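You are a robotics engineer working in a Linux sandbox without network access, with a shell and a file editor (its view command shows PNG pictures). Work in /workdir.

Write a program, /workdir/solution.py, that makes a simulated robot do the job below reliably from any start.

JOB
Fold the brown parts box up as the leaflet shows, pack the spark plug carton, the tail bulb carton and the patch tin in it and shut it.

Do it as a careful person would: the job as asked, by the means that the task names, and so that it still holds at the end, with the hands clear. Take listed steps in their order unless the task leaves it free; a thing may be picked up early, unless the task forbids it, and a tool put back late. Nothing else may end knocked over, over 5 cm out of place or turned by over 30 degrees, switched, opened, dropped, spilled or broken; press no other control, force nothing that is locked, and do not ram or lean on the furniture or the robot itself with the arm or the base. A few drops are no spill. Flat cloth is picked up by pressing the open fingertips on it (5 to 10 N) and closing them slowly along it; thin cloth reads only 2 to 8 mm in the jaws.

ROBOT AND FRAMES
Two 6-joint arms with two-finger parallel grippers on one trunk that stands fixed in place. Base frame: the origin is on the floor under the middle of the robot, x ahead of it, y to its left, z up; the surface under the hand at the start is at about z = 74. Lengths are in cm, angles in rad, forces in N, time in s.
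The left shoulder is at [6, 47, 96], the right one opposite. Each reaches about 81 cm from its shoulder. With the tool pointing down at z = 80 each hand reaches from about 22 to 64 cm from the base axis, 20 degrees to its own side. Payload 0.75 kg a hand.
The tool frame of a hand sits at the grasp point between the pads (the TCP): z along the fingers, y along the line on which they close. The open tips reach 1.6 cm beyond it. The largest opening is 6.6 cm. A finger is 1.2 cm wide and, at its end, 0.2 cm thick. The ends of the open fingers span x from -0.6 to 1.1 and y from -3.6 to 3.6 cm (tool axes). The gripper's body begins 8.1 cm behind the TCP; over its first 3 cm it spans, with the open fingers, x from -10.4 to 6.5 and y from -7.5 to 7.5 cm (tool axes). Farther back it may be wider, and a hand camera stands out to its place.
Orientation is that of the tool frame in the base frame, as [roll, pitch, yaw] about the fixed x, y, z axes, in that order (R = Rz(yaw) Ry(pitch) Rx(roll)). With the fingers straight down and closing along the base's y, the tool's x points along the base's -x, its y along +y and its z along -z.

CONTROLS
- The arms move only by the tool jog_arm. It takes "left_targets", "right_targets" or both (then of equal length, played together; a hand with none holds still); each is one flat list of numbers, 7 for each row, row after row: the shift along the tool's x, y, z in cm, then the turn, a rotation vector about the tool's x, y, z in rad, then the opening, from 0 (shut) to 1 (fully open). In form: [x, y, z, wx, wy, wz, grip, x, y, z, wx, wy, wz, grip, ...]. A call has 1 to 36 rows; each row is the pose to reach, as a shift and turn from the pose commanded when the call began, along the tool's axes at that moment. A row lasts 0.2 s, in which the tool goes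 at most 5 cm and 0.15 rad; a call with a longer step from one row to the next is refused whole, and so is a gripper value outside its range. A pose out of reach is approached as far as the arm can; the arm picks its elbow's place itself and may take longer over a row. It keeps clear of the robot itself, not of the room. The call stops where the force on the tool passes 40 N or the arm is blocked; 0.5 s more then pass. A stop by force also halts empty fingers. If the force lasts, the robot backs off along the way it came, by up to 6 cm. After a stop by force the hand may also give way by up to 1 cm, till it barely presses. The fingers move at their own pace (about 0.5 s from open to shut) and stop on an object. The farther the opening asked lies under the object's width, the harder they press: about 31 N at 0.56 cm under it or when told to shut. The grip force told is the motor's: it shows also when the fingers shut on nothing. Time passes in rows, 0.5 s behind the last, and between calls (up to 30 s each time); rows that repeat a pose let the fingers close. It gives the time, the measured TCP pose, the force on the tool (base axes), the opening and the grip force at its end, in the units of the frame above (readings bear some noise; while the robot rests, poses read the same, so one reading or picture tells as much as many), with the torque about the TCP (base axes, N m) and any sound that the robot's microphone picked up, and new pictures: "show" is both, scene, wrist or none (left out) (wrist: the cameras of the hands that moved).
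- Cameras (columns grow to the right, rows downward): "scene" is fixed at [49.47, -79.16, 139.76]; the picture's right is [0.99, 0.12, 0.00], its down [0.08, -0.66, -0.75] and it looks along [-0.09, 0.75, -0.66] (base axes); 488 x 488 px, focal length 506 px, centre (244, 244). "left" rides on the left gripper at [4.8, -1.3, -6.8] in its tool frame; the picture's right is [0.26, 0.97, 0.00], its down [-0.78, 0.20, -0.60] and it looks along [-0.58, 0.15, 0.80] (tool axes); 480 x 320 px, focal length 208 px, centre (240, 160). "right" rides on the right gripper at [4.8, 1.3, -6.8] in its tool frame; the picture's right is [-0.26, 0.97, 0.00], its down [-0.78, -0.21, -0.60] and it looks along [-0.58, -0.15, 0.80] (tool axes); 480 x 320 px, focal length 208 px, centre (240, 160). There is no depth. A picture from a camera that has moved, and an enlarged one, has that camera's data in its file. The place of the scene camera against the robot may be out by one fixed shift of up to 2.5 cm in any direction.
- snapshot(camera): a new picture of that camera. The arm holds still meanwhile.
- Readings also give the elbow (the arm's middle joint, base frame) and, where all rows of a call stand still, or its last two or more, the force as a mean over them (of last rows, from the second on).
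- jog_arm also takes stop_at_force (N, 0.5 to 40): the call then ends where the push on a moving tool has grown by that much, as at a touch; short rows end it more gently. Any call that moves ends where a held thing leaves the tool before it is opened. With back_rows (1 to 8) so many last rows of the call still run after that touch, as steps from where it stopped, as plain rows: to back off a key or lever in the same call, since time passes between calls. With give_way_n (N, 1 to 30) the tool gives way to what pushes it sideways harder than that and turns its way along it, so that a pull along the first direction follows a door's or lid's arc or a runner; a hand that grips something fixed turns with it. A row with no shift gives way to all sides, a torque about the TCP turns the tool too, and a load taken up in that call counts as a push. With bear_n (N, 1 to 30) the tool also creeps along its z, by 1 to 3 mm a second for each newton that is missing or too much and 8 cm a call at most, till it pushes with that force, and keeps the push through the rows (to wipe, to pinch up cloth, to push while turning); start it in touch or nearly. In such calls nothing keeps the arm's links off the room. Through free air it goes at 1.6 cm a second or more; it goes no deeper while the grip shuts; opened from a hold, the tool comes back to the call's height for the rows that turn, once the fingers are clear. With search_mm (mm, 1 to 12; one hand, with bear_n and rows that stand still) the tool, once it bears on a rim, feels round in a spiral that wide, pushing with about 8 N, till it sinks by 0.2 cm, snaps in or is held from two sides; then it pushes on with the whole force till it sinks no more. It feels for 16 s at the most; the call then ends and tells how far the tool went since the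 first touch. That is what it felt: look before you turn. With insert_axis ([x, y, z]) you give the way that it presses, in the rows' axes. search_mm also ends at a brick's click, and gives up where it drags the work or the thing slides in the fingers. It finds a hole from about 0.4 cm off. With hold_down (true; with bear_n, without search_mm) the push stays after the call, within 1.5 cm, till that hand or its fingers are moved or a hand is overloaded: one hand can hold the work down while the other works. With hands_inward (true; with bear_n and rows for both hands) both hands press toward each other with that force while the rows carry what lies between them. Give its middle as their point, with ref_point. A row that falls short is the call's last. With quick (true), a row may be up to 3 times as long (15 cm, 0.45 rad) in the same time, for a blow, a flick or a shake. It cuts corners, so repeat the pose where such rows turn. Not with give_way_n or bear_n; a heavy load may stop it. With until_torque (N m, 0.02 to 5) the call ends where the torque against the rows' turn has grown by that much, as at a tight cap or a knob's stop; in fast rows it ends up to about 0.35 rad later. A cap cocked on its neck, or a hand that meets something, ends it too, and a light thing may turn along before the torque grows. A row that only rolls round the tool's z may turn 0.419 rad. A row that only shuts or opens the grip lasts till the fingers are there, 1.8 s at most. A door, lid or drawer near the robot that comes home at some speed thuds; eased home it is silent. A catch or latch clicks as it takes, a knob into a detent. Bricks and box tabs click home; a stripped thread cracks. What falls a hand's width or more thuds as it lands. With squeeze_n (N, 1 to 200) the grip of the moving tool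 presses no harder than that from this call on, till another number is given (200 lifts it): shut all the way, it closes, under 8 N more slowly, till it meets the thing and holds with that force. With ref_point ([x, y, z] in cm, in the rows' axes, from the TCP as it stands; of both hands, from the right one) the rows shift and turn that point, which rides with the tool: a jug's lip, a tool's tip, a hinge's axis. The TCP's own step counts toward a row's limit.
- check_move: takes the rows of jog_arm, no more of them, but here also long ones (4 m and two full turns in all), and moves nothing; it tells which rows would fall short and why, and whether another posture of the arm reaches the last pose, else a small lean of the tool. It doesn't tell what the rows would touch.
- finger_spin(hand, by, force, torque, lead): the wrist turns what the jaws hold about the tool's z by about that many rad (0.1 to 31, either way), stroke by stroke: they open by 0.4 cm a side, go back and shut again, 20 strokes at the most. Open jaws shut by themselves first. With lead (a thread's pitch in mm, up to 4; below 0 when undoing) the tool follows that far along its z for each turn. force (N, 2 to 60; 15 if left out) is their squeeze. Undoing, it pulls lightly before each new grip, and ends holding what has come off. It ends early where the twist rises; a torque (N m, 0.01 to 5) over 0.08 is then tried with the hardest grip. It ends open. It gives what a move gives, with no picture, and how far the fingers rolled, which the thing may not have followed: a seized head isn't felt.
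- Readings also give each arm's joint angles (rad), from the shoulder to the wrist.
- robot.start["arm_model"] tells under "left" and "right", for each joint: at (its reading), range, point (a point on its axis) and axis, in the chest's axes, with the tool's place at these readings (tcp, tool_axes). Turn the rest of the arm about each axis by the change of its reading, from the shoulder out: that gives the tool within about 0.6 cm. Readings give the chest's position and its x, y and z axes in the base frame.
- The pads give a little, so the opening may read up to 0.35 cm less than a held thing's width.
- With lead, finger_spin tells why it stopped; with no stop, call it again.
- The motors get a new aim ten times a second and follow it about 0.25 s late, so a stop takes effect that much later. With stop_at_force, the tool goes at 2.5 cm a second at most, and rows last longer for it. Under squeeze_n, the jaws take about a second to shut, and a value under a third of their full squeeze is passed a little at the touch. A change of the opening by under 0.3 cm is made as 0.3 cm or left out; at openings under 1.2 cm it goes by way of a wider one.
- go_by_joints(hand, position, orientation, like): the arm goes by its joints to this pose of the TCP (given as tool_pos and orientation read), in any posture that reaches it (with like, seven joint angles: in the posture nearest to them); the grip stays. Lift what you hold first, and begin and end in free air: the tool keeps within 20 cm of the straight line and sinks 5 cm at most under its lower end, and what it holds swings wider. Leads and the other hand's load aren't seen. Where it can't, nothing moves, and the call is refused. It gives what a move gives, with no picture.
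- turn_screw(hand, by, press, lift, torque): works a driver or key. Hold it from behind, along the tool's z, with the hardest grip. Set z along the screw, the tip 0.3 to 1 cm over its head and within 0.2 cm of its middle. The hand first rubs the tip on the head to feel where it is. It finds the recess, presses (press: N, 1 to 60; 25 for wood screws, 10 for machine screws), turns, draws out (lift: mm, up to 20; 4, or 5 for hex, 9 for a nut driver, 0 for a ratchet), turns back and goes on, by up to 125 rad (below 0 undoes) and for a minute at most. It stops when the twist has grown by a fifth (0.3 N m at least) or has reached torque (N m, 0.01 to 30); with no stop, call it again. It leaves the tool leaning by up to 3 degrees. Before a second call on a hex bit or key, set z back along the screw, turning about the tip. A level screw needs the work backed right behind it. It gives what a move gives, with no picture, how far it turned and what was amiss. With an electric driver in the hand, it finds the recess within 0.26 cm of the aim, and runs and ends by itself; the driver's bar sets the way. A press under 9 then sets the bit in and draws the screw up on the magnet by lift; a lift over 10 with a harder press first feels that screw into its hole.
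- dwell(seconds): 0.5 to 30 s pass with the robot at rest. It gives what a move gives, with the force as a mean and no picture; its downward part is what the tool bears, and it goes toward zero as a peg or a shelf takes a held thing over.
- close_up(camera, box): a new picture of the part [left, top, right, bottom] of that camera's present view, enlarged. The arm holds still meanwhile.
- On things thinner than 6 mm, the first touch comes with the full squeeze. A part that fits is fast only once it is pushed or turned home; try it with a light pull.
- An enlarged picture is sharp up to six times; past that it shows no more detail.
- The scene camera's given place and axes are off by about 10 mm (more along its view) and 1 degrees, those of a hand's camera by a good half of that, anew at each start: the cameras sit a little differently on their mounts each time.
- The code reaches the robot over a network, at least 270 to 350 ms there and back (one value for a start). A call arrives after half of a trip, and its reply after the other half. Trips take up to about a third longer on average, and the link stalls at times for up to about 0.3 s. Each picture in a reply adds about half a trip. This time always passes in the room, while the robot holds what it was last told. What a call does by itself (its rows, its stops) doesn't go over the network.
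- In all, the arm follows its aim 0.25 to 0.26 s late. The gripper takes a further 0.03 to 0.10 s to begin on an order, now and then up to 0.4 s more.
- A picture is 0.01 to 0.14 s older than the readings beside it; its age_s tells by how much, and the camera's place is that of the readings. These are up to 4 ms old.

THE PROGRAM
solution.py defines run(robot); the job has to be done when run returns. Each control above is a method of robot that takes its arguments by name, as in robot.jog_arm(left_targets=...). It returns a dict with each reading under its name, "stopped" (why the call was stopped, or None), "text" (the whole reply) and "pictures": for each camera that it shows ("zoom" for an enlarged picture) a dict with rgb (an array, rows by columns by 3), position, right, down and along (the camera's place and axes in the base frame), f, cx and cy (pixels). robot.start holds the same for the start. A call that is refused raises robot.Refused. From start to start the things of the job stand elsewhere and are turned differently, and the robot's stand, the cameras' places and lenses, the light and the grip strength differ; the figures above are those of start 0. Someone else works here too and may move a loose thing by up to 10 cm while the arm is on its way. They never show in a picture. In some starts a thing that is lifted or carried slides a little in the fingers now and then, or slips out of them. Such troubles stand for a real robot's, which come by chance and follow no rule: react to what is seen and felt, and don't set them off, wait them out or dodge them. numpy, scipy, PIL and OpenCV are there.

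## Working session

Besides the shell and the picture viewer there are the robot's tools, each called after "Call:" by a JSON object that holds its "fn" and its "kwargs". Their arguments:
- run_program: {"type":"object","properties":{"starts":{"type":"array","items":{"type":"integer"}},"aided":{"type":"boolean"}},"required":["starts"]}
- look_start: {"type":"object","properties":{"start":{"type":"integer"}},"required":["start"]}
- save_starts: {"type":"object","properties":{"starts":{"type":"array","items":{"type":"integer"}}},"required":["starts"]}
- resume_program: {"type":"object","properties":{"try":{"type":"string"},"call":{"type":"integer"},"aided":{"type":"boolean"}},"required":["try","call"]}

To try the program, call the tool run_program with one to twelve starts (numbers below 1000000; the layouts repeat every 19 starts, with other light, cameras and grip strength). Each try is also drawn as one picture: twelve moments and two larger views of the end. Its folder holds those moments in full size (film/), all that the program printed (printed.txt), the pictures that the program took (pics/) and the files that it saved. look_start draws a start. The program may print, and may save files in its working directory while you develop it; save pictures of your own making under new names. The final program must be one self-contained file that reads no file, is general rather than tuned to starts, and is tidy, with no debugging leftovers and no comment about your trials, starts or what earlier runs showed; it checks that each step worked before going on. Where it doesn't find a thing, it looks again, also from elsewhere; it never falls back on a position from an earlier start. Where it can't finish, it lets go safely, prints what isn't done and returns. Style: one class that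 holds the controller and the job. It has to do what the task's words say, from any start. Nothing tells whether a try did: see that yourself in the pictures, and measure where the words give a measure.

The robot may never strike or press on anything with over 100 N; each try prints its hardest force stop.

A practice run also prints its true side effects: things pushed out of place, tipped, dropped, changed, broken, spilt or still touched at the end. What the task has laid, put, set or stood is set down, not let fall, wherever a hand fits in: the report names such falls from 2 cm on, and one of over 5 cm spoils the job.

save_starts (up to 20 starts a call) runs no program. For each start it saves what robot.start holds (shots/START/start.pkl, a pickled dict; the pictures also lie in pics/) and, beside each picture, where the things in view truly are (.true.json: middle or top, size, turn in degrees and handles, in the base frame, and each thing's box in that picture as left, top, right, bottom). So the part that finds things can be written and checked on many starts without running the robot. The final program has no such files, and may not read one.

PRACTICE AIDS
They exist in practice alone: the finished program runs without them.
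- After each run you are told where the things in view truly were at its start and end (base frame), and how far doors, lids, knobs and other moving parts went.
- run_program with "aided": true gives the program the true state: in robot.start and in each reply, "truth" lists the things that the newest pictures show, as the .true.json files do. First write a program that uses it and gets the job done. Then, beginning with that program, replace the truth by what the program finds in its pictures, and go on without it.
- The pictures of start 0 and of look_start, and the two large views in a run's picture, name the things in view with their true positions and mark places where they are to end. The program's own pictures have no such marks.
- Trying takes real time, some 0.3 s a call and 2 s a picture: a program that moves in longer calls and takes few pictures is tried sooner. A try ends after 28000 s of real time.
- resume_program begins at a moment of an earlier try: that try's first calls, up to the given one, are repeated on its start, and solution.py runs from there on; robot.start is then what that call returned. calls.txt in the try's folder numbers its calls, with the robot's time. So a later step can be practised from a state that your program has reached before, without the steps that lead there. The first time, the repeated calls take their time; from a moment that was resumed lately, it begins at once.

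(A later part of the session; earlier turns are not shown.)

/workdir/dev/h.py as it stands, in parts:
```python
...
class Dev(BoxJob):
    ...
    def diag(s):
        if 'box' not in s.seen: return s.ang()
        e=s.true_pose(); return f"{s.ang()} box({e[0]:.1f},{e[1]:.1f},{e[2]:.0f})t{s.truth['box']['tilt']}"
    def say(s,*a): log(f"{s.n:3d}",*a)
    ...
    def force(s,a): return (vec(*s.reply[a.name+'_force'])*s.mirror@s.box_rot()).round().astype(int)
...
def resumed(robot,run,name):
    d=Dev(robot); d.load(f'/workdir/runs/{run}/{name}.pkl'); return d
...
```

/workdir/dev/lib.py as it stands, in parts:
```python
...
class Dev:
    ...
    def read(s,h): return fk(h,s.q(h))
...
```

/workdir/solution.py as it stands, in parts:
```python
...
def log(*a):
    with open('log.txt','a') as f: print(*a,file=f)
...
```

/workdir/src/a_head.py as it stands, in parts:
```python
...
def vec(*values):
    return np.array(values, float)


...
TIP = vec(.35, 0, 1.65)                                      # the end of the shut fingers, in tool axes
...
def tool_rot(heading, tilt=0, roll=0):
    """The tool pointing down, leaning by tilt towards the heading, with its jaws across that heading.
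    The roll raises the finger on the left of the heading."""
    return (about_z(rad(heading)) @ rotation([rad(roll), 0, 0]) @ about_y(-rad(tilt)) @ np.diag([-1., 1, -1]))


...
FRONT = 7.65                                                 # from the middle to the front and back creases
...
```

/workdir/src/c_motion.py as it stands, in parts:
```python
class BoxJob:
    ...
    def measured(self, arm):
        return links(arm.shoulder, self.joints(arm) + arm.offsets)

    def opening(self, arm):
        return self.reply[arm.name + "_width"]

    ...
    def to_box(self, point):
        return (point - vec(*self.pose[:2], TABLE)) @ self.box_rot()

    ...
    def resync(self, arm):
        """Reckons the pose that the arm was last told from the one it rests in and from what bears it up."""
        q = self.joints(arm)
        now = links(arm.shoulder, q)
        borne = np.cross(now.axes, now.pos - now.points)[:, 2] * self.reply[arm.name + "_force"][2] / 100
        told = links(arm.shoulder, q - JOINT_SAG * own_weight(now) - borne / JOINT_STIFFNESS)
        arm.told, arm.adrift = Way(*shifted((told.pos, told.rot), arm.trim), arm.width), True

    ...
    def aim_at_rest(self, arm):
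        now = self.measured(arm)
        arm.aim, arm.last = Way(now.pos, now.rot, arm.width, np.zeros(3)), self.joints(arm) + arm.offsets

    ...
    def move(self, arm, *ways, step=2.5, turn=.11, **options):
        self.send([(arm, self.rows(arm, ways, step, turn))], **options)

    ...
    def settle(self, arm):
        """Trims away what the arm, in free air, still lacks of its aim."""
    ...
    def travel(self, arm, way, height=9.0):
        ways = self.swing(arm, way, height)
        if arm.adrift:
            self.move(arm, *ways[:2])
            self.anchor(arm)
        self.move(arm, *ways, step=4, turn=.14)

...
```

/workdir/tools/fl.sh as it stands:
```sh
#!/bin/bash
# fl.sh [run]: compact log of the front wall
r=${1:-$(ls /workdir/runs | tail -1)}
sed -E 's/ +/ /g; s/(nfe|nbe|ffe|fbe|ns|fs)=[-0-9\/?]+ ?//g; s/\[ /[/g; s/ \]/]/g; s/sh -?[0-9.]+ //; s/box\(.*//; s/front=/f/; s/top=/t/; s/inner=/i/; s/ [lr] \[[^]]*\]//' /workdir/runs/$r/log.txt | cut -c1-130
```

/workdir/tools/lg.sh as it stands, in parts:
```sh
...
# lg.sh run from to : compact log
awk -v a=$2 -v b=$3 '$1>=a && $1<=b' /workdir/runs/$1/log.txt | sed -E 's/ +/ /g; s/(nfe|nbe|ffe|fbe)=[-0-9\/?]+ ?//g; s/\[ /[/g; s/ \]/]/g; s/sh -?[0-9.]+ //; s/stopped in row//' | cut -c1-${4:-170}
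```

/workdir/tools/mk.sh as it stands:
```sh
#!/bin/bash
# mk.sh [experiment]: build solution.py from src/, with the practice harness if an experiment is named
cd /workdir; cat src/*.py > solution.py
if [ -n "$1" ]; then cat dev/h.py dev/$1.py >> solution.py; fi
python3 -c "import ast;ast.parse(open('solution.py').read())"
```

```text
truly, parts that move: brown parts box lid turns from 90 (shut) to 0 (open) degrees: 0 at the start, -0.1 to 1.4 on the way, 0.1 at the end; brown parts box right lid wing turns from 90 (shut) to 0 (open) degrees: 0 at the start, 0 to 0.1 on the way, 0.1 at the end; brown parts box back wall turns from 90 (shut) to 0 (open) degrees: -0 at the start, -1.7 to 0.2 on the way, -0.1 at the end; brown parts box right back ear turns from 90 (shut) to 0 (open) degrees: 0 at the start, -45.5 to 151.8 on the way, 88 at the end; brown parts box lid flap turns from 90 (shut) to 0 (open) degrees: 0 at the start, 0 to 0.2 on the way, 0.2 at the end; brown parts box right front ear turns from 90 (shut) to 0 (open) degrees: -0 at the start, -45.6 to 152.3 on the way, 89.6 at the end; brown parts box right side turns from 90 (shut) to 0 (open) degrees: 0 at the start, 0 to 151.1 on the way, 90 at the end; brown parts box left lid wing turns from 90 (shut) to 0 (open) degrees: 0 at the start, 0 to 0 on the way, 0 at the end
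42 calibrate; 89 clear_table; 313 fold_sides; 379 fold_ears; 463 fold_front;

start 735: the program ran to its end; ended at 1084 s after 434 calls; force stops 0; side effects: none; picture: runs/120_start735/film.png
truly, at the start (base frame, cm): brown parts box middle [45.4, 19.5, 74.1], turned 152.0 degrees; spark plug carton middle [53.9, 46.3, 75.2], turned 87.0 degrees; brown parts box inside top [45.3, 19.4, 74.3], turned 152.0 degrees; tail bulb carton middle [39.5, 42.8, 75.3], turned -116.0 degrees; patch tin middle [43.4, -30.0, 75.0], turned -143.0 degrees; brown parts box right front ear middle [39.3, 34.3, 74.1], turned to -0.0 degrees (shut 90.0, open 0.0); brown parts box lid flap middle [31.9, -6.3, 74.1], turned to 0.0 degrees (shut 90.0, open 0.0); brown parts box right side middle [34.6, 25.2, 74.1], turned to 0.0 degrees (shut 90.0, open 0.0); brown parts box lid middle [36.2, 1.9, 74.1], turned to 0.0 degrees (shut 90.0, open 0.0); brown parts box right lid wing middle [26.1, 6.7, 74.1], turned to 0.0 degrees (shut 90.0, open 0.0); brown parts box front wall middle [50.1, 28.6, 74.1], turned to -0.0 degrees (shut 90.0, open 0.0); brown parts box wall top middle [51.5, 31.2, 74.1], turned to -0.0 degrees (shut 90.0, open 0.0); brown parts box inner wall middle [52.8, 33.7, 74.1], turned to -0.0 degrees (shut 90.0, open 0.0); brown parts box right back ear middle [29.9, 16.2, 74.1], turned to 0.0 degrees (shut 90.0, open 0.0); brown parts box back wall middle [40.7, 10.5, 74.1], turned to -0.0 degrees (shut 90.0, open 0.0); brown parts box left lid wing middle [45.9, -3.6, 74.1], turned to 0.0 degrees (shut 90.0, open 0.0)
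truly, at the end (base frame, cm): brown parts box middle [37.6, -0.6, 74.2], turned 179.0 degrees; spark plug carton middle [53.9, 46.3, 75.2], turned 87.0 degrees; brown parts box inside top [37.6, -0.7, 74.3], turned 179.0 degrees; tail bulb carton middle [39.5, 42.8, 75.3], turned -116.0 degrees; patch tin middle [44.0, -47.3, 75.0], turned 180.0 degrees; brown parts box wall top middle [37.7, 6.8, 79.3], turned to 79.9 degrees (shut 90.0, open 0.0); brown parts box inner wall middle [37.7, 6.4, 76.9], turned to 99.2 degrees (shut 90.0, open 0.0); brown parts box front wall middle [37.7, 7.1, 76.7], turned to 89.5 degrees (shut 90.0, open 0.0); brown parts box left side middle [47.2, -0.8, 76.7], turned to 89.9 degrees (shut 90.0, open 0.0); brown parts box right side middle [27.9, -0.4, 76.7], turned to 89.9 degrees (shut 90.0, open 0.0); brown parts box left back ear middle [44.2, -8.2, 76.7], turned to 86.0 degrees (shut 90.0, open 0.0); brown parts box right back ear middle [30.6, -7.9, 76.7], turned to 88.3 degrees (shut 90.0, open 0.0); brown parts box back wall middle [37.4, -10.8, 74.2], turned to -0.0 degrees (shut 90.0, open 0.0); brown parts box lid flap middle [37.0, -29.7, 74.2], turned to 0.3 degrees (shut 90.0, open 0.0); brown parts box lid middle [37.2, -20.5, 74.1], turned to 0.0 degrees (shut 90.0, open 0.0); brown parts box right lid wing middle [26.0, -20.6, 74.2], turned to 0.1 degrees (shut 90.0, open 0.0)
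truly, parts that move: brown parts box right front ear turns from 90 (shut) to 0 (open) degrees: -0 at the start, -39.3 to 151.7 on the way, 89.6 at the end; brown parts box lid flap turns from 90 (shut) to 0 (open) degrees: 0 at the start, 0 to 0.3 on the way, 0.3 at the end; brown parts box right side turns from 90 (shut) to 0 (open) degrees: 0 at the start, 0 to 148.3 on the way, 89.9 at the end; brown parts box lid turns from 90 (shut) to 0 (open) degrees: 0 at the start, -0.1 to 1.7 on the way, 0 at the end; brown parts box right lid wing turns from 90 (shut) to 0 (open) degrees: 0 at the start, 0 to 0.1 on the way, 0.1 at the end; brown parts box front wall turns from 90 (shut) to 0 (open) degrees: -0 at the start, -2.4 to 90.5 on the way, 89.5 at the end; brown parts box wall top turns from 90 (shut) to 0 (open) degrees: -0 at the start, -0.1 to 97.4 on the way, 79.9 at the end; brown parts box inner wall turns from 90 (shut) to 0 (open) degrees: -0 at the start, -0 to 106.2 on the way, 99.2 at the end
40 calibrate; 56 clear_table; 280 fold_sides; 349 fold_ears; 434 fold_front;
```

```bash
cd /workdir && cp sol_113.py solution.py; python3 tools/fstat.py 120 | cut -c1-200; for s in 36 609; do echo == $s; grep -B7 -A1 'STOPPED.*force on' runs/120_start$s/log.txt | sed -E 's/ +/ /g; s/\[ /[/g; s/ \]/]/g' | cut -c1-190; done; python3 - <<'EOF'
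import re,glob
# attempts per crease
import collections
for f in sorted(glob.glob('/workdir/runs/1[12][09]_*/log.txt')):
    t=open(f).read()
    print(f.split('/')[-2][:3]+':'+f.split('start')[1].split('/')[0], *(len(re.findall(r"look \('%s',\)"%n,t))-1 for n in('near side','far side','inner')),end=' | ')
EOF
```

```text
120:24 (-0.7:18/15) (-0.8:20/15) (-0.6:25/17) F34:11/6 P(z4.4 85/55) CC
120:27 (-0.8:15/19) (-0.6:17/22) F34:5/9 P(z3.8 97/47) CC
120:34 (-0.7:18/16) (-0.5:4/2) (-0.6:23/19) F34:10/8 P(z3.7 97/45) CC
120:36 (-0.7:17/17) (-0.7:22/19) F35:9/7 P(z3.8 98/42) CC
120:593 (-0.8:15/20) (-0.3:13/21) (-0.7:18/27) F34:6/12 P(z4.4 91/38) CC
120:609 (-0.9:19/15) (-0.8:23/13) (-0.9:26/13) (-0.8:32/13) F35:15/1 P(z4.3 98/28) CC
120:614 (-0.6:20/14) (-0.6:23/14) (-0.8:30/15) F35:14/1 P(z3.9 98/43) CC
120:619 (-0.6:18/14) (0.1:19/14) (-0.3:23/13) (-0.8:25/12) F36:11/1 P(z4.9 90/24) CC
120:629 (-0.8:16/19) (-0.9:18/21) F36:6/9 P(z3.6 97/51) CC
120:735 (-0.8:17/17) (-0.6:18/17) (-0.9:22/19) F33:9/8 P(z3.5 97/46) CC
120:754 (-0.8:19/14) (-0.7:26/14) F37:12/1 P(z3.7 98/42) CC
120:800 (-0.4:0/0) (-0.4:0/0) (-0.6:0/0) (-0.5:18/16) (-0.9:21/17) F35:8/6 P(z3.6 97/50) CC
== 36
359 l [-0.79 8. 0. 6.6] in [-0.71 8.12] out [5.66 8.15] w 6.37 sh 0.7 F [1 -1 -2] ns=88 nfe=-16 nbe=-16? fs=8 box(38.4,11.0,181)t0
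362 look ('far side',) moved 0.4 pose [38.8 10.8 180.2] err [0.35 -0.24 -0.79] share 0.99 [174, 144, 143] ns=90/88 nfe=-16/-16 nbe=-16/-16 fs=7/8
363 l [2.24 1.85 -2.6 6.6] in [-1.26 2.12] out [5.1 1.85] w 6.37 sh 0.3 F [3 -3 2] ns=88 nfe=-16 nbe=-16? fs=8 box(38.4,11.0,181)t0
365 l [2.24 0.15 -2.6 6.6 20.] in [-0.85 0.13] out [5.51 -0.16] w 6.37 sh 0.4 F [0 1 26] ns=88 nfe=-16 nbe=-16? fs=8 box(38.4,11.0,181)t0
366 l [-1.06 0.3 0. 5.7 20.] in [-0.8 0.17] out [5. 0.21] w 5.8 sh 0.1 F [-2 2 21] ns=88 nfe=-16 nbe=-16? fs=8 box(38.4,11.0,181)t0
367 STOPPED stopped in row 18 (left hand): the held thing left the tool; the comma [[0.7, 0.2, 2.6], [1.0, 0.7, -0.2]]
368 l [-0.8 0.3 38. 5.75 16.83 0. 4.95] in [-0.28 0.3] out [3.5 3.23] w 4.78 sh 0.4 F [-3 2 14] ns=87 nfe=-16 nbe=-16 fs=18 box(38.0,11.0,181)t0
369 STOPPED stopped in row 12 (left hand): the force on the tool passed its limit [[1.7, -1.0, -0.3], [0.1, -0.4, -0.5]]
369 WITHDRAW ns=87 nfe=-16 nbe=-16? fs=18 box(37.6,11.0,181)t1
== 609
156 l [-1.89 0.3 0. 5.7 20.] in [-1.46 0.18] out [4.27 0.25] w 5.73 sh -0.1 F [-1 1 18] ns=39 box(46.0,6.4,179)t0
158 l [-1.46 0.3 38. 1.16 16.83 0. 1.06] in [-1.23 0.26] out [-0.71 0.66] w 0.66 sh 0.9 F [7 -7 22] ns=120 box(47.0,6.2,178)t0
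159 l [-1.46 8. 0. 6.6] in [-1.47 8.14] out [5.12 8.13] w 6.59 sh 0.4 F [0 1 -2] ns=65 box(47.4,6.1,178)t0
162 look ('near side',) moved 1.4 pose [47.2 6.8 178.2] err [-0.15 0.71 0.2] share 0.99 [188, 188, 141] ns=65/65
163 l [-0.19 5.84 -2.6 6.6] in [-3.38 6.13] out [3.21 5.85] w 6.59 sh 0.7 F [2 -1 1] ns=65 box(47.4,6.1,178)t0
166 l [-0.19 0.15 -2.6 6.6 20.] in [-3.31 0.13] out [3.24 -0.12] w 6.55 sh 0.3 F [-3 3 18] ns=65 box(47.4,6.1,178)t0
167 l [-3.49 0.3 0. 5.7 20.] in [-3.14 0.12] out [2.59 0.2] w 5.73 sh -0.1 F [0 0 21] ns=65 box(47.2,6.1,178)t0
168 STOPPED stopped in row 18 (left hand): the force on the tool passed its limit [[1.4, -0.7, 5.2], [-0.3, 0.7, 0.3]]
168 WITHDRAW ns=121 box(48.0,5.8,177)t0
110:716 -1 -1 -1 | 119:24 6 7 3 | 119:27 6 6 1 | 119:34 6 6 6 | 119:36 7 8 4 | 119:593 6 7 1 | 119:609 6 6 3 | 119:614 6 6 7 | 119:619 7 6 1 | 119:629 6 5 1 | 119:735 6 6 7 | 119:754 5 6 5 | 119:800 8 6 2 | 120:24 6 6 4 | 120:27 8 7 3 | 120:34 8 6 4 | 120:36 9 7 3 | 120:593 6 5 4 | 120:609 7 6 5 | 120:614 6 7 4 | 120:619 6 6 5 | 120:629 6 5 3 | 120:735 6 6 4 | 120:754 5 7 3 | 120:800 8 7 6 | 
```

```bash
cd /workdir && cp -r src src_120 && cat > dev/x14.py <<'EOF'
def run(robot):
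    d=resumed(robot,'118_start800','upright'); d.reply=robot.start; d.n=534; arm,holder=d.arms
    d.pose=vec(37,0,180.2)
    a=arm; a.width=d.opening(a); d.resync(a); d.aim_at_rest(a)
    a=holder; a.width=d.opening(a); d.resync(a); d.aim_at_rest(a)
    def way(out,up,tilt,press=0,push=0): return d.way(arm,(0,-FRONT-out,up),tool_rot(d.pose[2]+90,tilt),0,(0,push,-press))
    def show():
        now=d.measured(arm); p=d.to_box(now.pos+now.rot@TIP); d.say('tip',vec(-FRONT-p[1],p[2]),d.force(arm),d.diag())
    d.travel(arm,way(8,6,45),9); d.settle(arm); show()
    for r in ((5,3,45),(2.5,4,45),(.8,4.6,45,0,3),(.2,5.6,45,0,4),(-.3,6,45,3,4),(-.3,6,40,12,10),(-.5,5.8,30,24,12),(-.7,5.55,15,28,9),(-.7,5.45,0,28,5),(-.7,5.3,-8,28,4),(-.7,5.6,0,3,3),(3,8,20)):
        d.move(arm,way(*r),step=.5,turn=.06,rest=3); show()
EOF
tools/mk.sh x14
```

```text
(no output)
```

Call:
{"fn": "resume_program", "kwargs": {"try": "116_start800", "call": 534, "aided": true}}

```text
start 800: the program crashed; ended at 1288 s after 14 calls; force stops 1, the hardest at 40 N; side effects: kit box is still touched; kit box inner is still touched; picture: runs/121_start800/film.png
truly, at the start (base frame, cm): brown parts box middle [46.4, 1.6, 74.1], turned 13.0 degrees; spark plug carton middle [28.2, 33.7, 75.2], turned 90.0 degrees; brown parts box inside top [46.3, 1.7, 74.3], turned 13.0 degrees; tail bulb carton middle [45.5, 43.5, 75.3], turned -152.0 degrees; patch tin middle [27.2, -21.5, 75.0], turned 177.0 degrees; brown parts box left front ear middle [36.8, -11.2, 74.1], turned to -0.0 degrees (shut 90.0, open 0.0); brown parts box left side middle [34.5, -1.2, 74.1], turned to 0.0 degrees (shut 90.0, open 0.0); brown parts box lid flap middle [39.8, 30.0, 74.1], turned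 to 0.0 degrees (shut 90.0, open 0.0); brown parts box front wall middle [48.7, -8.4, 74.1], turned to -0.0 degrees (shut 90.0, open 0.0); brown parts box lid middle [41.9, 21.0, 74.1], turned to 0.0 degrees (shut 90.0, open 0.0); brown parts box wall top middle [49.4, -11.2, 74.1], turned to -0.0 degrees (shut 90.0, open 0.0); brown parts box right lid wing middle [52.7, 23.8, 74.1], turned to 0.0 degrees (shut 90.0, open 0.0); brown parts box inner wall middle [50.0, -14.0, 74.1], turned to -0.0 degrees (shut 90.0, open 0.0); brown parts box left back ear middle [32.2, 8.7, 74.1], turned to 0.0 degrees (shut 90.0, open 0.0); brown parts box left lid wing middle [30.9, 18.7, 74.1], turned to 0.0 degrees (shut 90.0, open 0.0); brown parts box back wall middle [44.1, 11.5, 74.1], turned to -0.0 degrees (shut 90.0, open 0.0)
truly, at the end (base frame, cm): brown parts box middle [37.5, 0.1, 74.1], turned 0.0 degrees; spark plug carton middle [55.3, 46.6, 75.2], turned 180.0 degrees; tail bulb carton middle [45.5, 43.5, 75.3], turned -152.0 degrees; patch tin middle [44.1, -47.2, 75.0], turned -180.0 degrees; brown parts box wall top middle [37.4, -7.2, 79.5], turned to 33.9 degrees (shut 90.0, open 0.0); brown parts box inner wall middle [37.4, -4.7, 79.0], turned to 73.1 degrees (shut 90.0, open 0.0); brown parts box front wall middle [37.4, -7.5, 76.7], turned to 90.9 degrees (shut 90.0, open 0.0); brown parts box back wall middle [37.5, 10.4, 74.2], turned to 0.0 degrees (shut 90.0, open 0.0); brown parts box right back ear middle [44.4, 7.6, 76.8], turned to 87.3 degrees (shut 90.0, open 0.0); brown parts box left back ear middle [30.5, 7.6, 76.9], turned to 87.7 degrees (shut 90.0, open 0.0); brown parts box right side middle [47.2, 0.1, 76.7], turned to 88.0 degrees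 (shut 90.0, open 0.0); brown parts box left side middle [27.6, 0.2, 76.7], turned to 85.8 degrees (shut 90.0, open 0.0); brown parts box lid middle [37.6, 20.1, 74.2], turned to -0.0 degrees (shut 90.0, open 0.0); brown parts box right lid wing middle [48.7, 20.3, 74.2], turned to 0.0 degrees (shut 90.0, open 0.0); brown parts box left lid wing middle [26.5, 20.5, 74.2], turned to 0.1 degrees (shut 90.0, open 0.0); brown parts box lid flap middle [37.7, 29.3, 74.2], turned to 0.7 degrees (shut 90.0, open 0.0)
truly, parts that move: brown parts box left front ear turns from 90 (shut) to 0 (open) degrees: -0 at the start, -0 to 108.2 on the way, 100 at the end; brown parts box left side turns from 90 (shut) to 0 (open) degrees: 0 at the start, 0 to 86.2 on the way, 85.8 at the end; brown parts box lid flap turns from 90 (shut) to 0 (open) degrees: 0 at the start, 0 to 0.7 on the way, 0.7 at the end; brown parts box front wall turns from 90 (shut) to 0 (open) degrees: -0 at the start, -0 to 91.5 on the way, 90.9 at the end; brown parts box lid turns from 90 (shut) to 0 (open) degrees: 0 at the start, 0 to 0 on the way, -0 at the end; brown parts box wall top turns from 90 (shut) to 0 (open) degrees: -0 at the start, -0 to 41 on the way, 33.9 at the end; brown parts box right lid wing turns from 90 (shut) to 0 (open) degrees: 0 at the start, 0 to 0 on the way, 0 at the end; brown parts box inner wall turns from 90 (shut) to 0 (open) degrees: -0 at the start, -0 to 78 on the way, 73.1 at the end
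Traceback (most recent call last):
  File "solution.py", line 1659, in run
    d.move(arm,way(*r),step=.5,turn=.06,rest=3); show()
    ~~~~~~^^^^^^^^^^^^^^^^^^^^^^^^^^^^^^^^^^^^^
  File "solution.py", line 615, in move
    self.send([(arm, self.rows(arm, ways, step, turn))], **options)
    ~~~~~~~~~^^^^^^^^^^^^^^^^^^^^^^^^^^^^^^^^^^^^^^^^^^^^^^^^^^^^^^
  File "solution.py", line 612, in send
    raise Miss("the hand was stopped")
<run_path>.Miss: the hand was stopped
```

```bash
cd /workdir && cp sol_113.py solution.py; tools/fl.sh 121_start800
```

```text
536 anchor r before [0.1 -0.1 0.2] [-0. -0.3 -0.1] trim [0.1 0.1 0.1] after [0. -0. -0.] 
539 tip [7.88 5.9] [0 0 -1] f50 t12 i77 
540 tip [4.89 2.97] [1 -1 2] f50 t12 i77 
541 tip [2.62 3.79] [0 -1 -2] f60 t12 i77 
542 tip [0.2 4.8] [0 -3 -1] f90 t12 i77 
543 tip [-0.46 6.03] [-2 -2 -2] f90 t17 i77 
544 tip [-0.54 6.06] [3 -8 4] f90 t18 i77 
545 tip [-0.76 6.04] [1 -13 15] f91 t31 i74 
546 tip [-0.77 5.92] [-1 -16 26] f92 t36 i67 
547 tip [-0.8 5.85] [4 -17 33] f92 t41 i61 
548 STOPPED stopped in row 6 (right hand): the force on the tool passed its limit [[-1.3, 2.0, 2.4], [0.0, 0.0, 6.5]]
```

```bash
cd /workdir && tools/mk.sh && cp solution.py sol_120.py && diff sol_113.py solution.py; grep -c . solution.py; awk 'length>120' solution.py | wc -l; python3 -m pyflakes solution.py 2>/dev/null | head
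```

```text
1176c1176,1177
<             if reached > goal - 3:
---
>             slips = slips + 1 if reached and self.folds[plane.name] < min(10, least / 2) else 0
>             if reached > goal - 3 and not slips:
1178d1178
<             slips = slips + 1 if reached and self.folds[plane.name] < 10 else 0
1236a1237,1243
>     def lift_front_edge(self):
>         """Bends the edge of the front up just far enough for a fingertip. This is done in two small stages, because
>         the inner of the two creases there would grow softer than the outer one if it took a large bend first."""
>         edge = self.crease_plane(self.front_arm, "inner", (0, -13.3), -90, 180, 8, 5.05)
>         for least, goal in ((5, 33), (11, 41)):
>             self.crease(edge, MIDDLE_STATION, least, goal, top=40, squeeze=4)
> 
1291d1297
<         edge = self.crease_plane(arm, "inner", (0, -13.3), -90, 180, 8, 5.05)
1305c1311
<                 self.crease(edge, MIDDLE_STATION, 11, 41, top=40, squeeze=4)
---
>                 self.lift_front_edge()
1334
0
```

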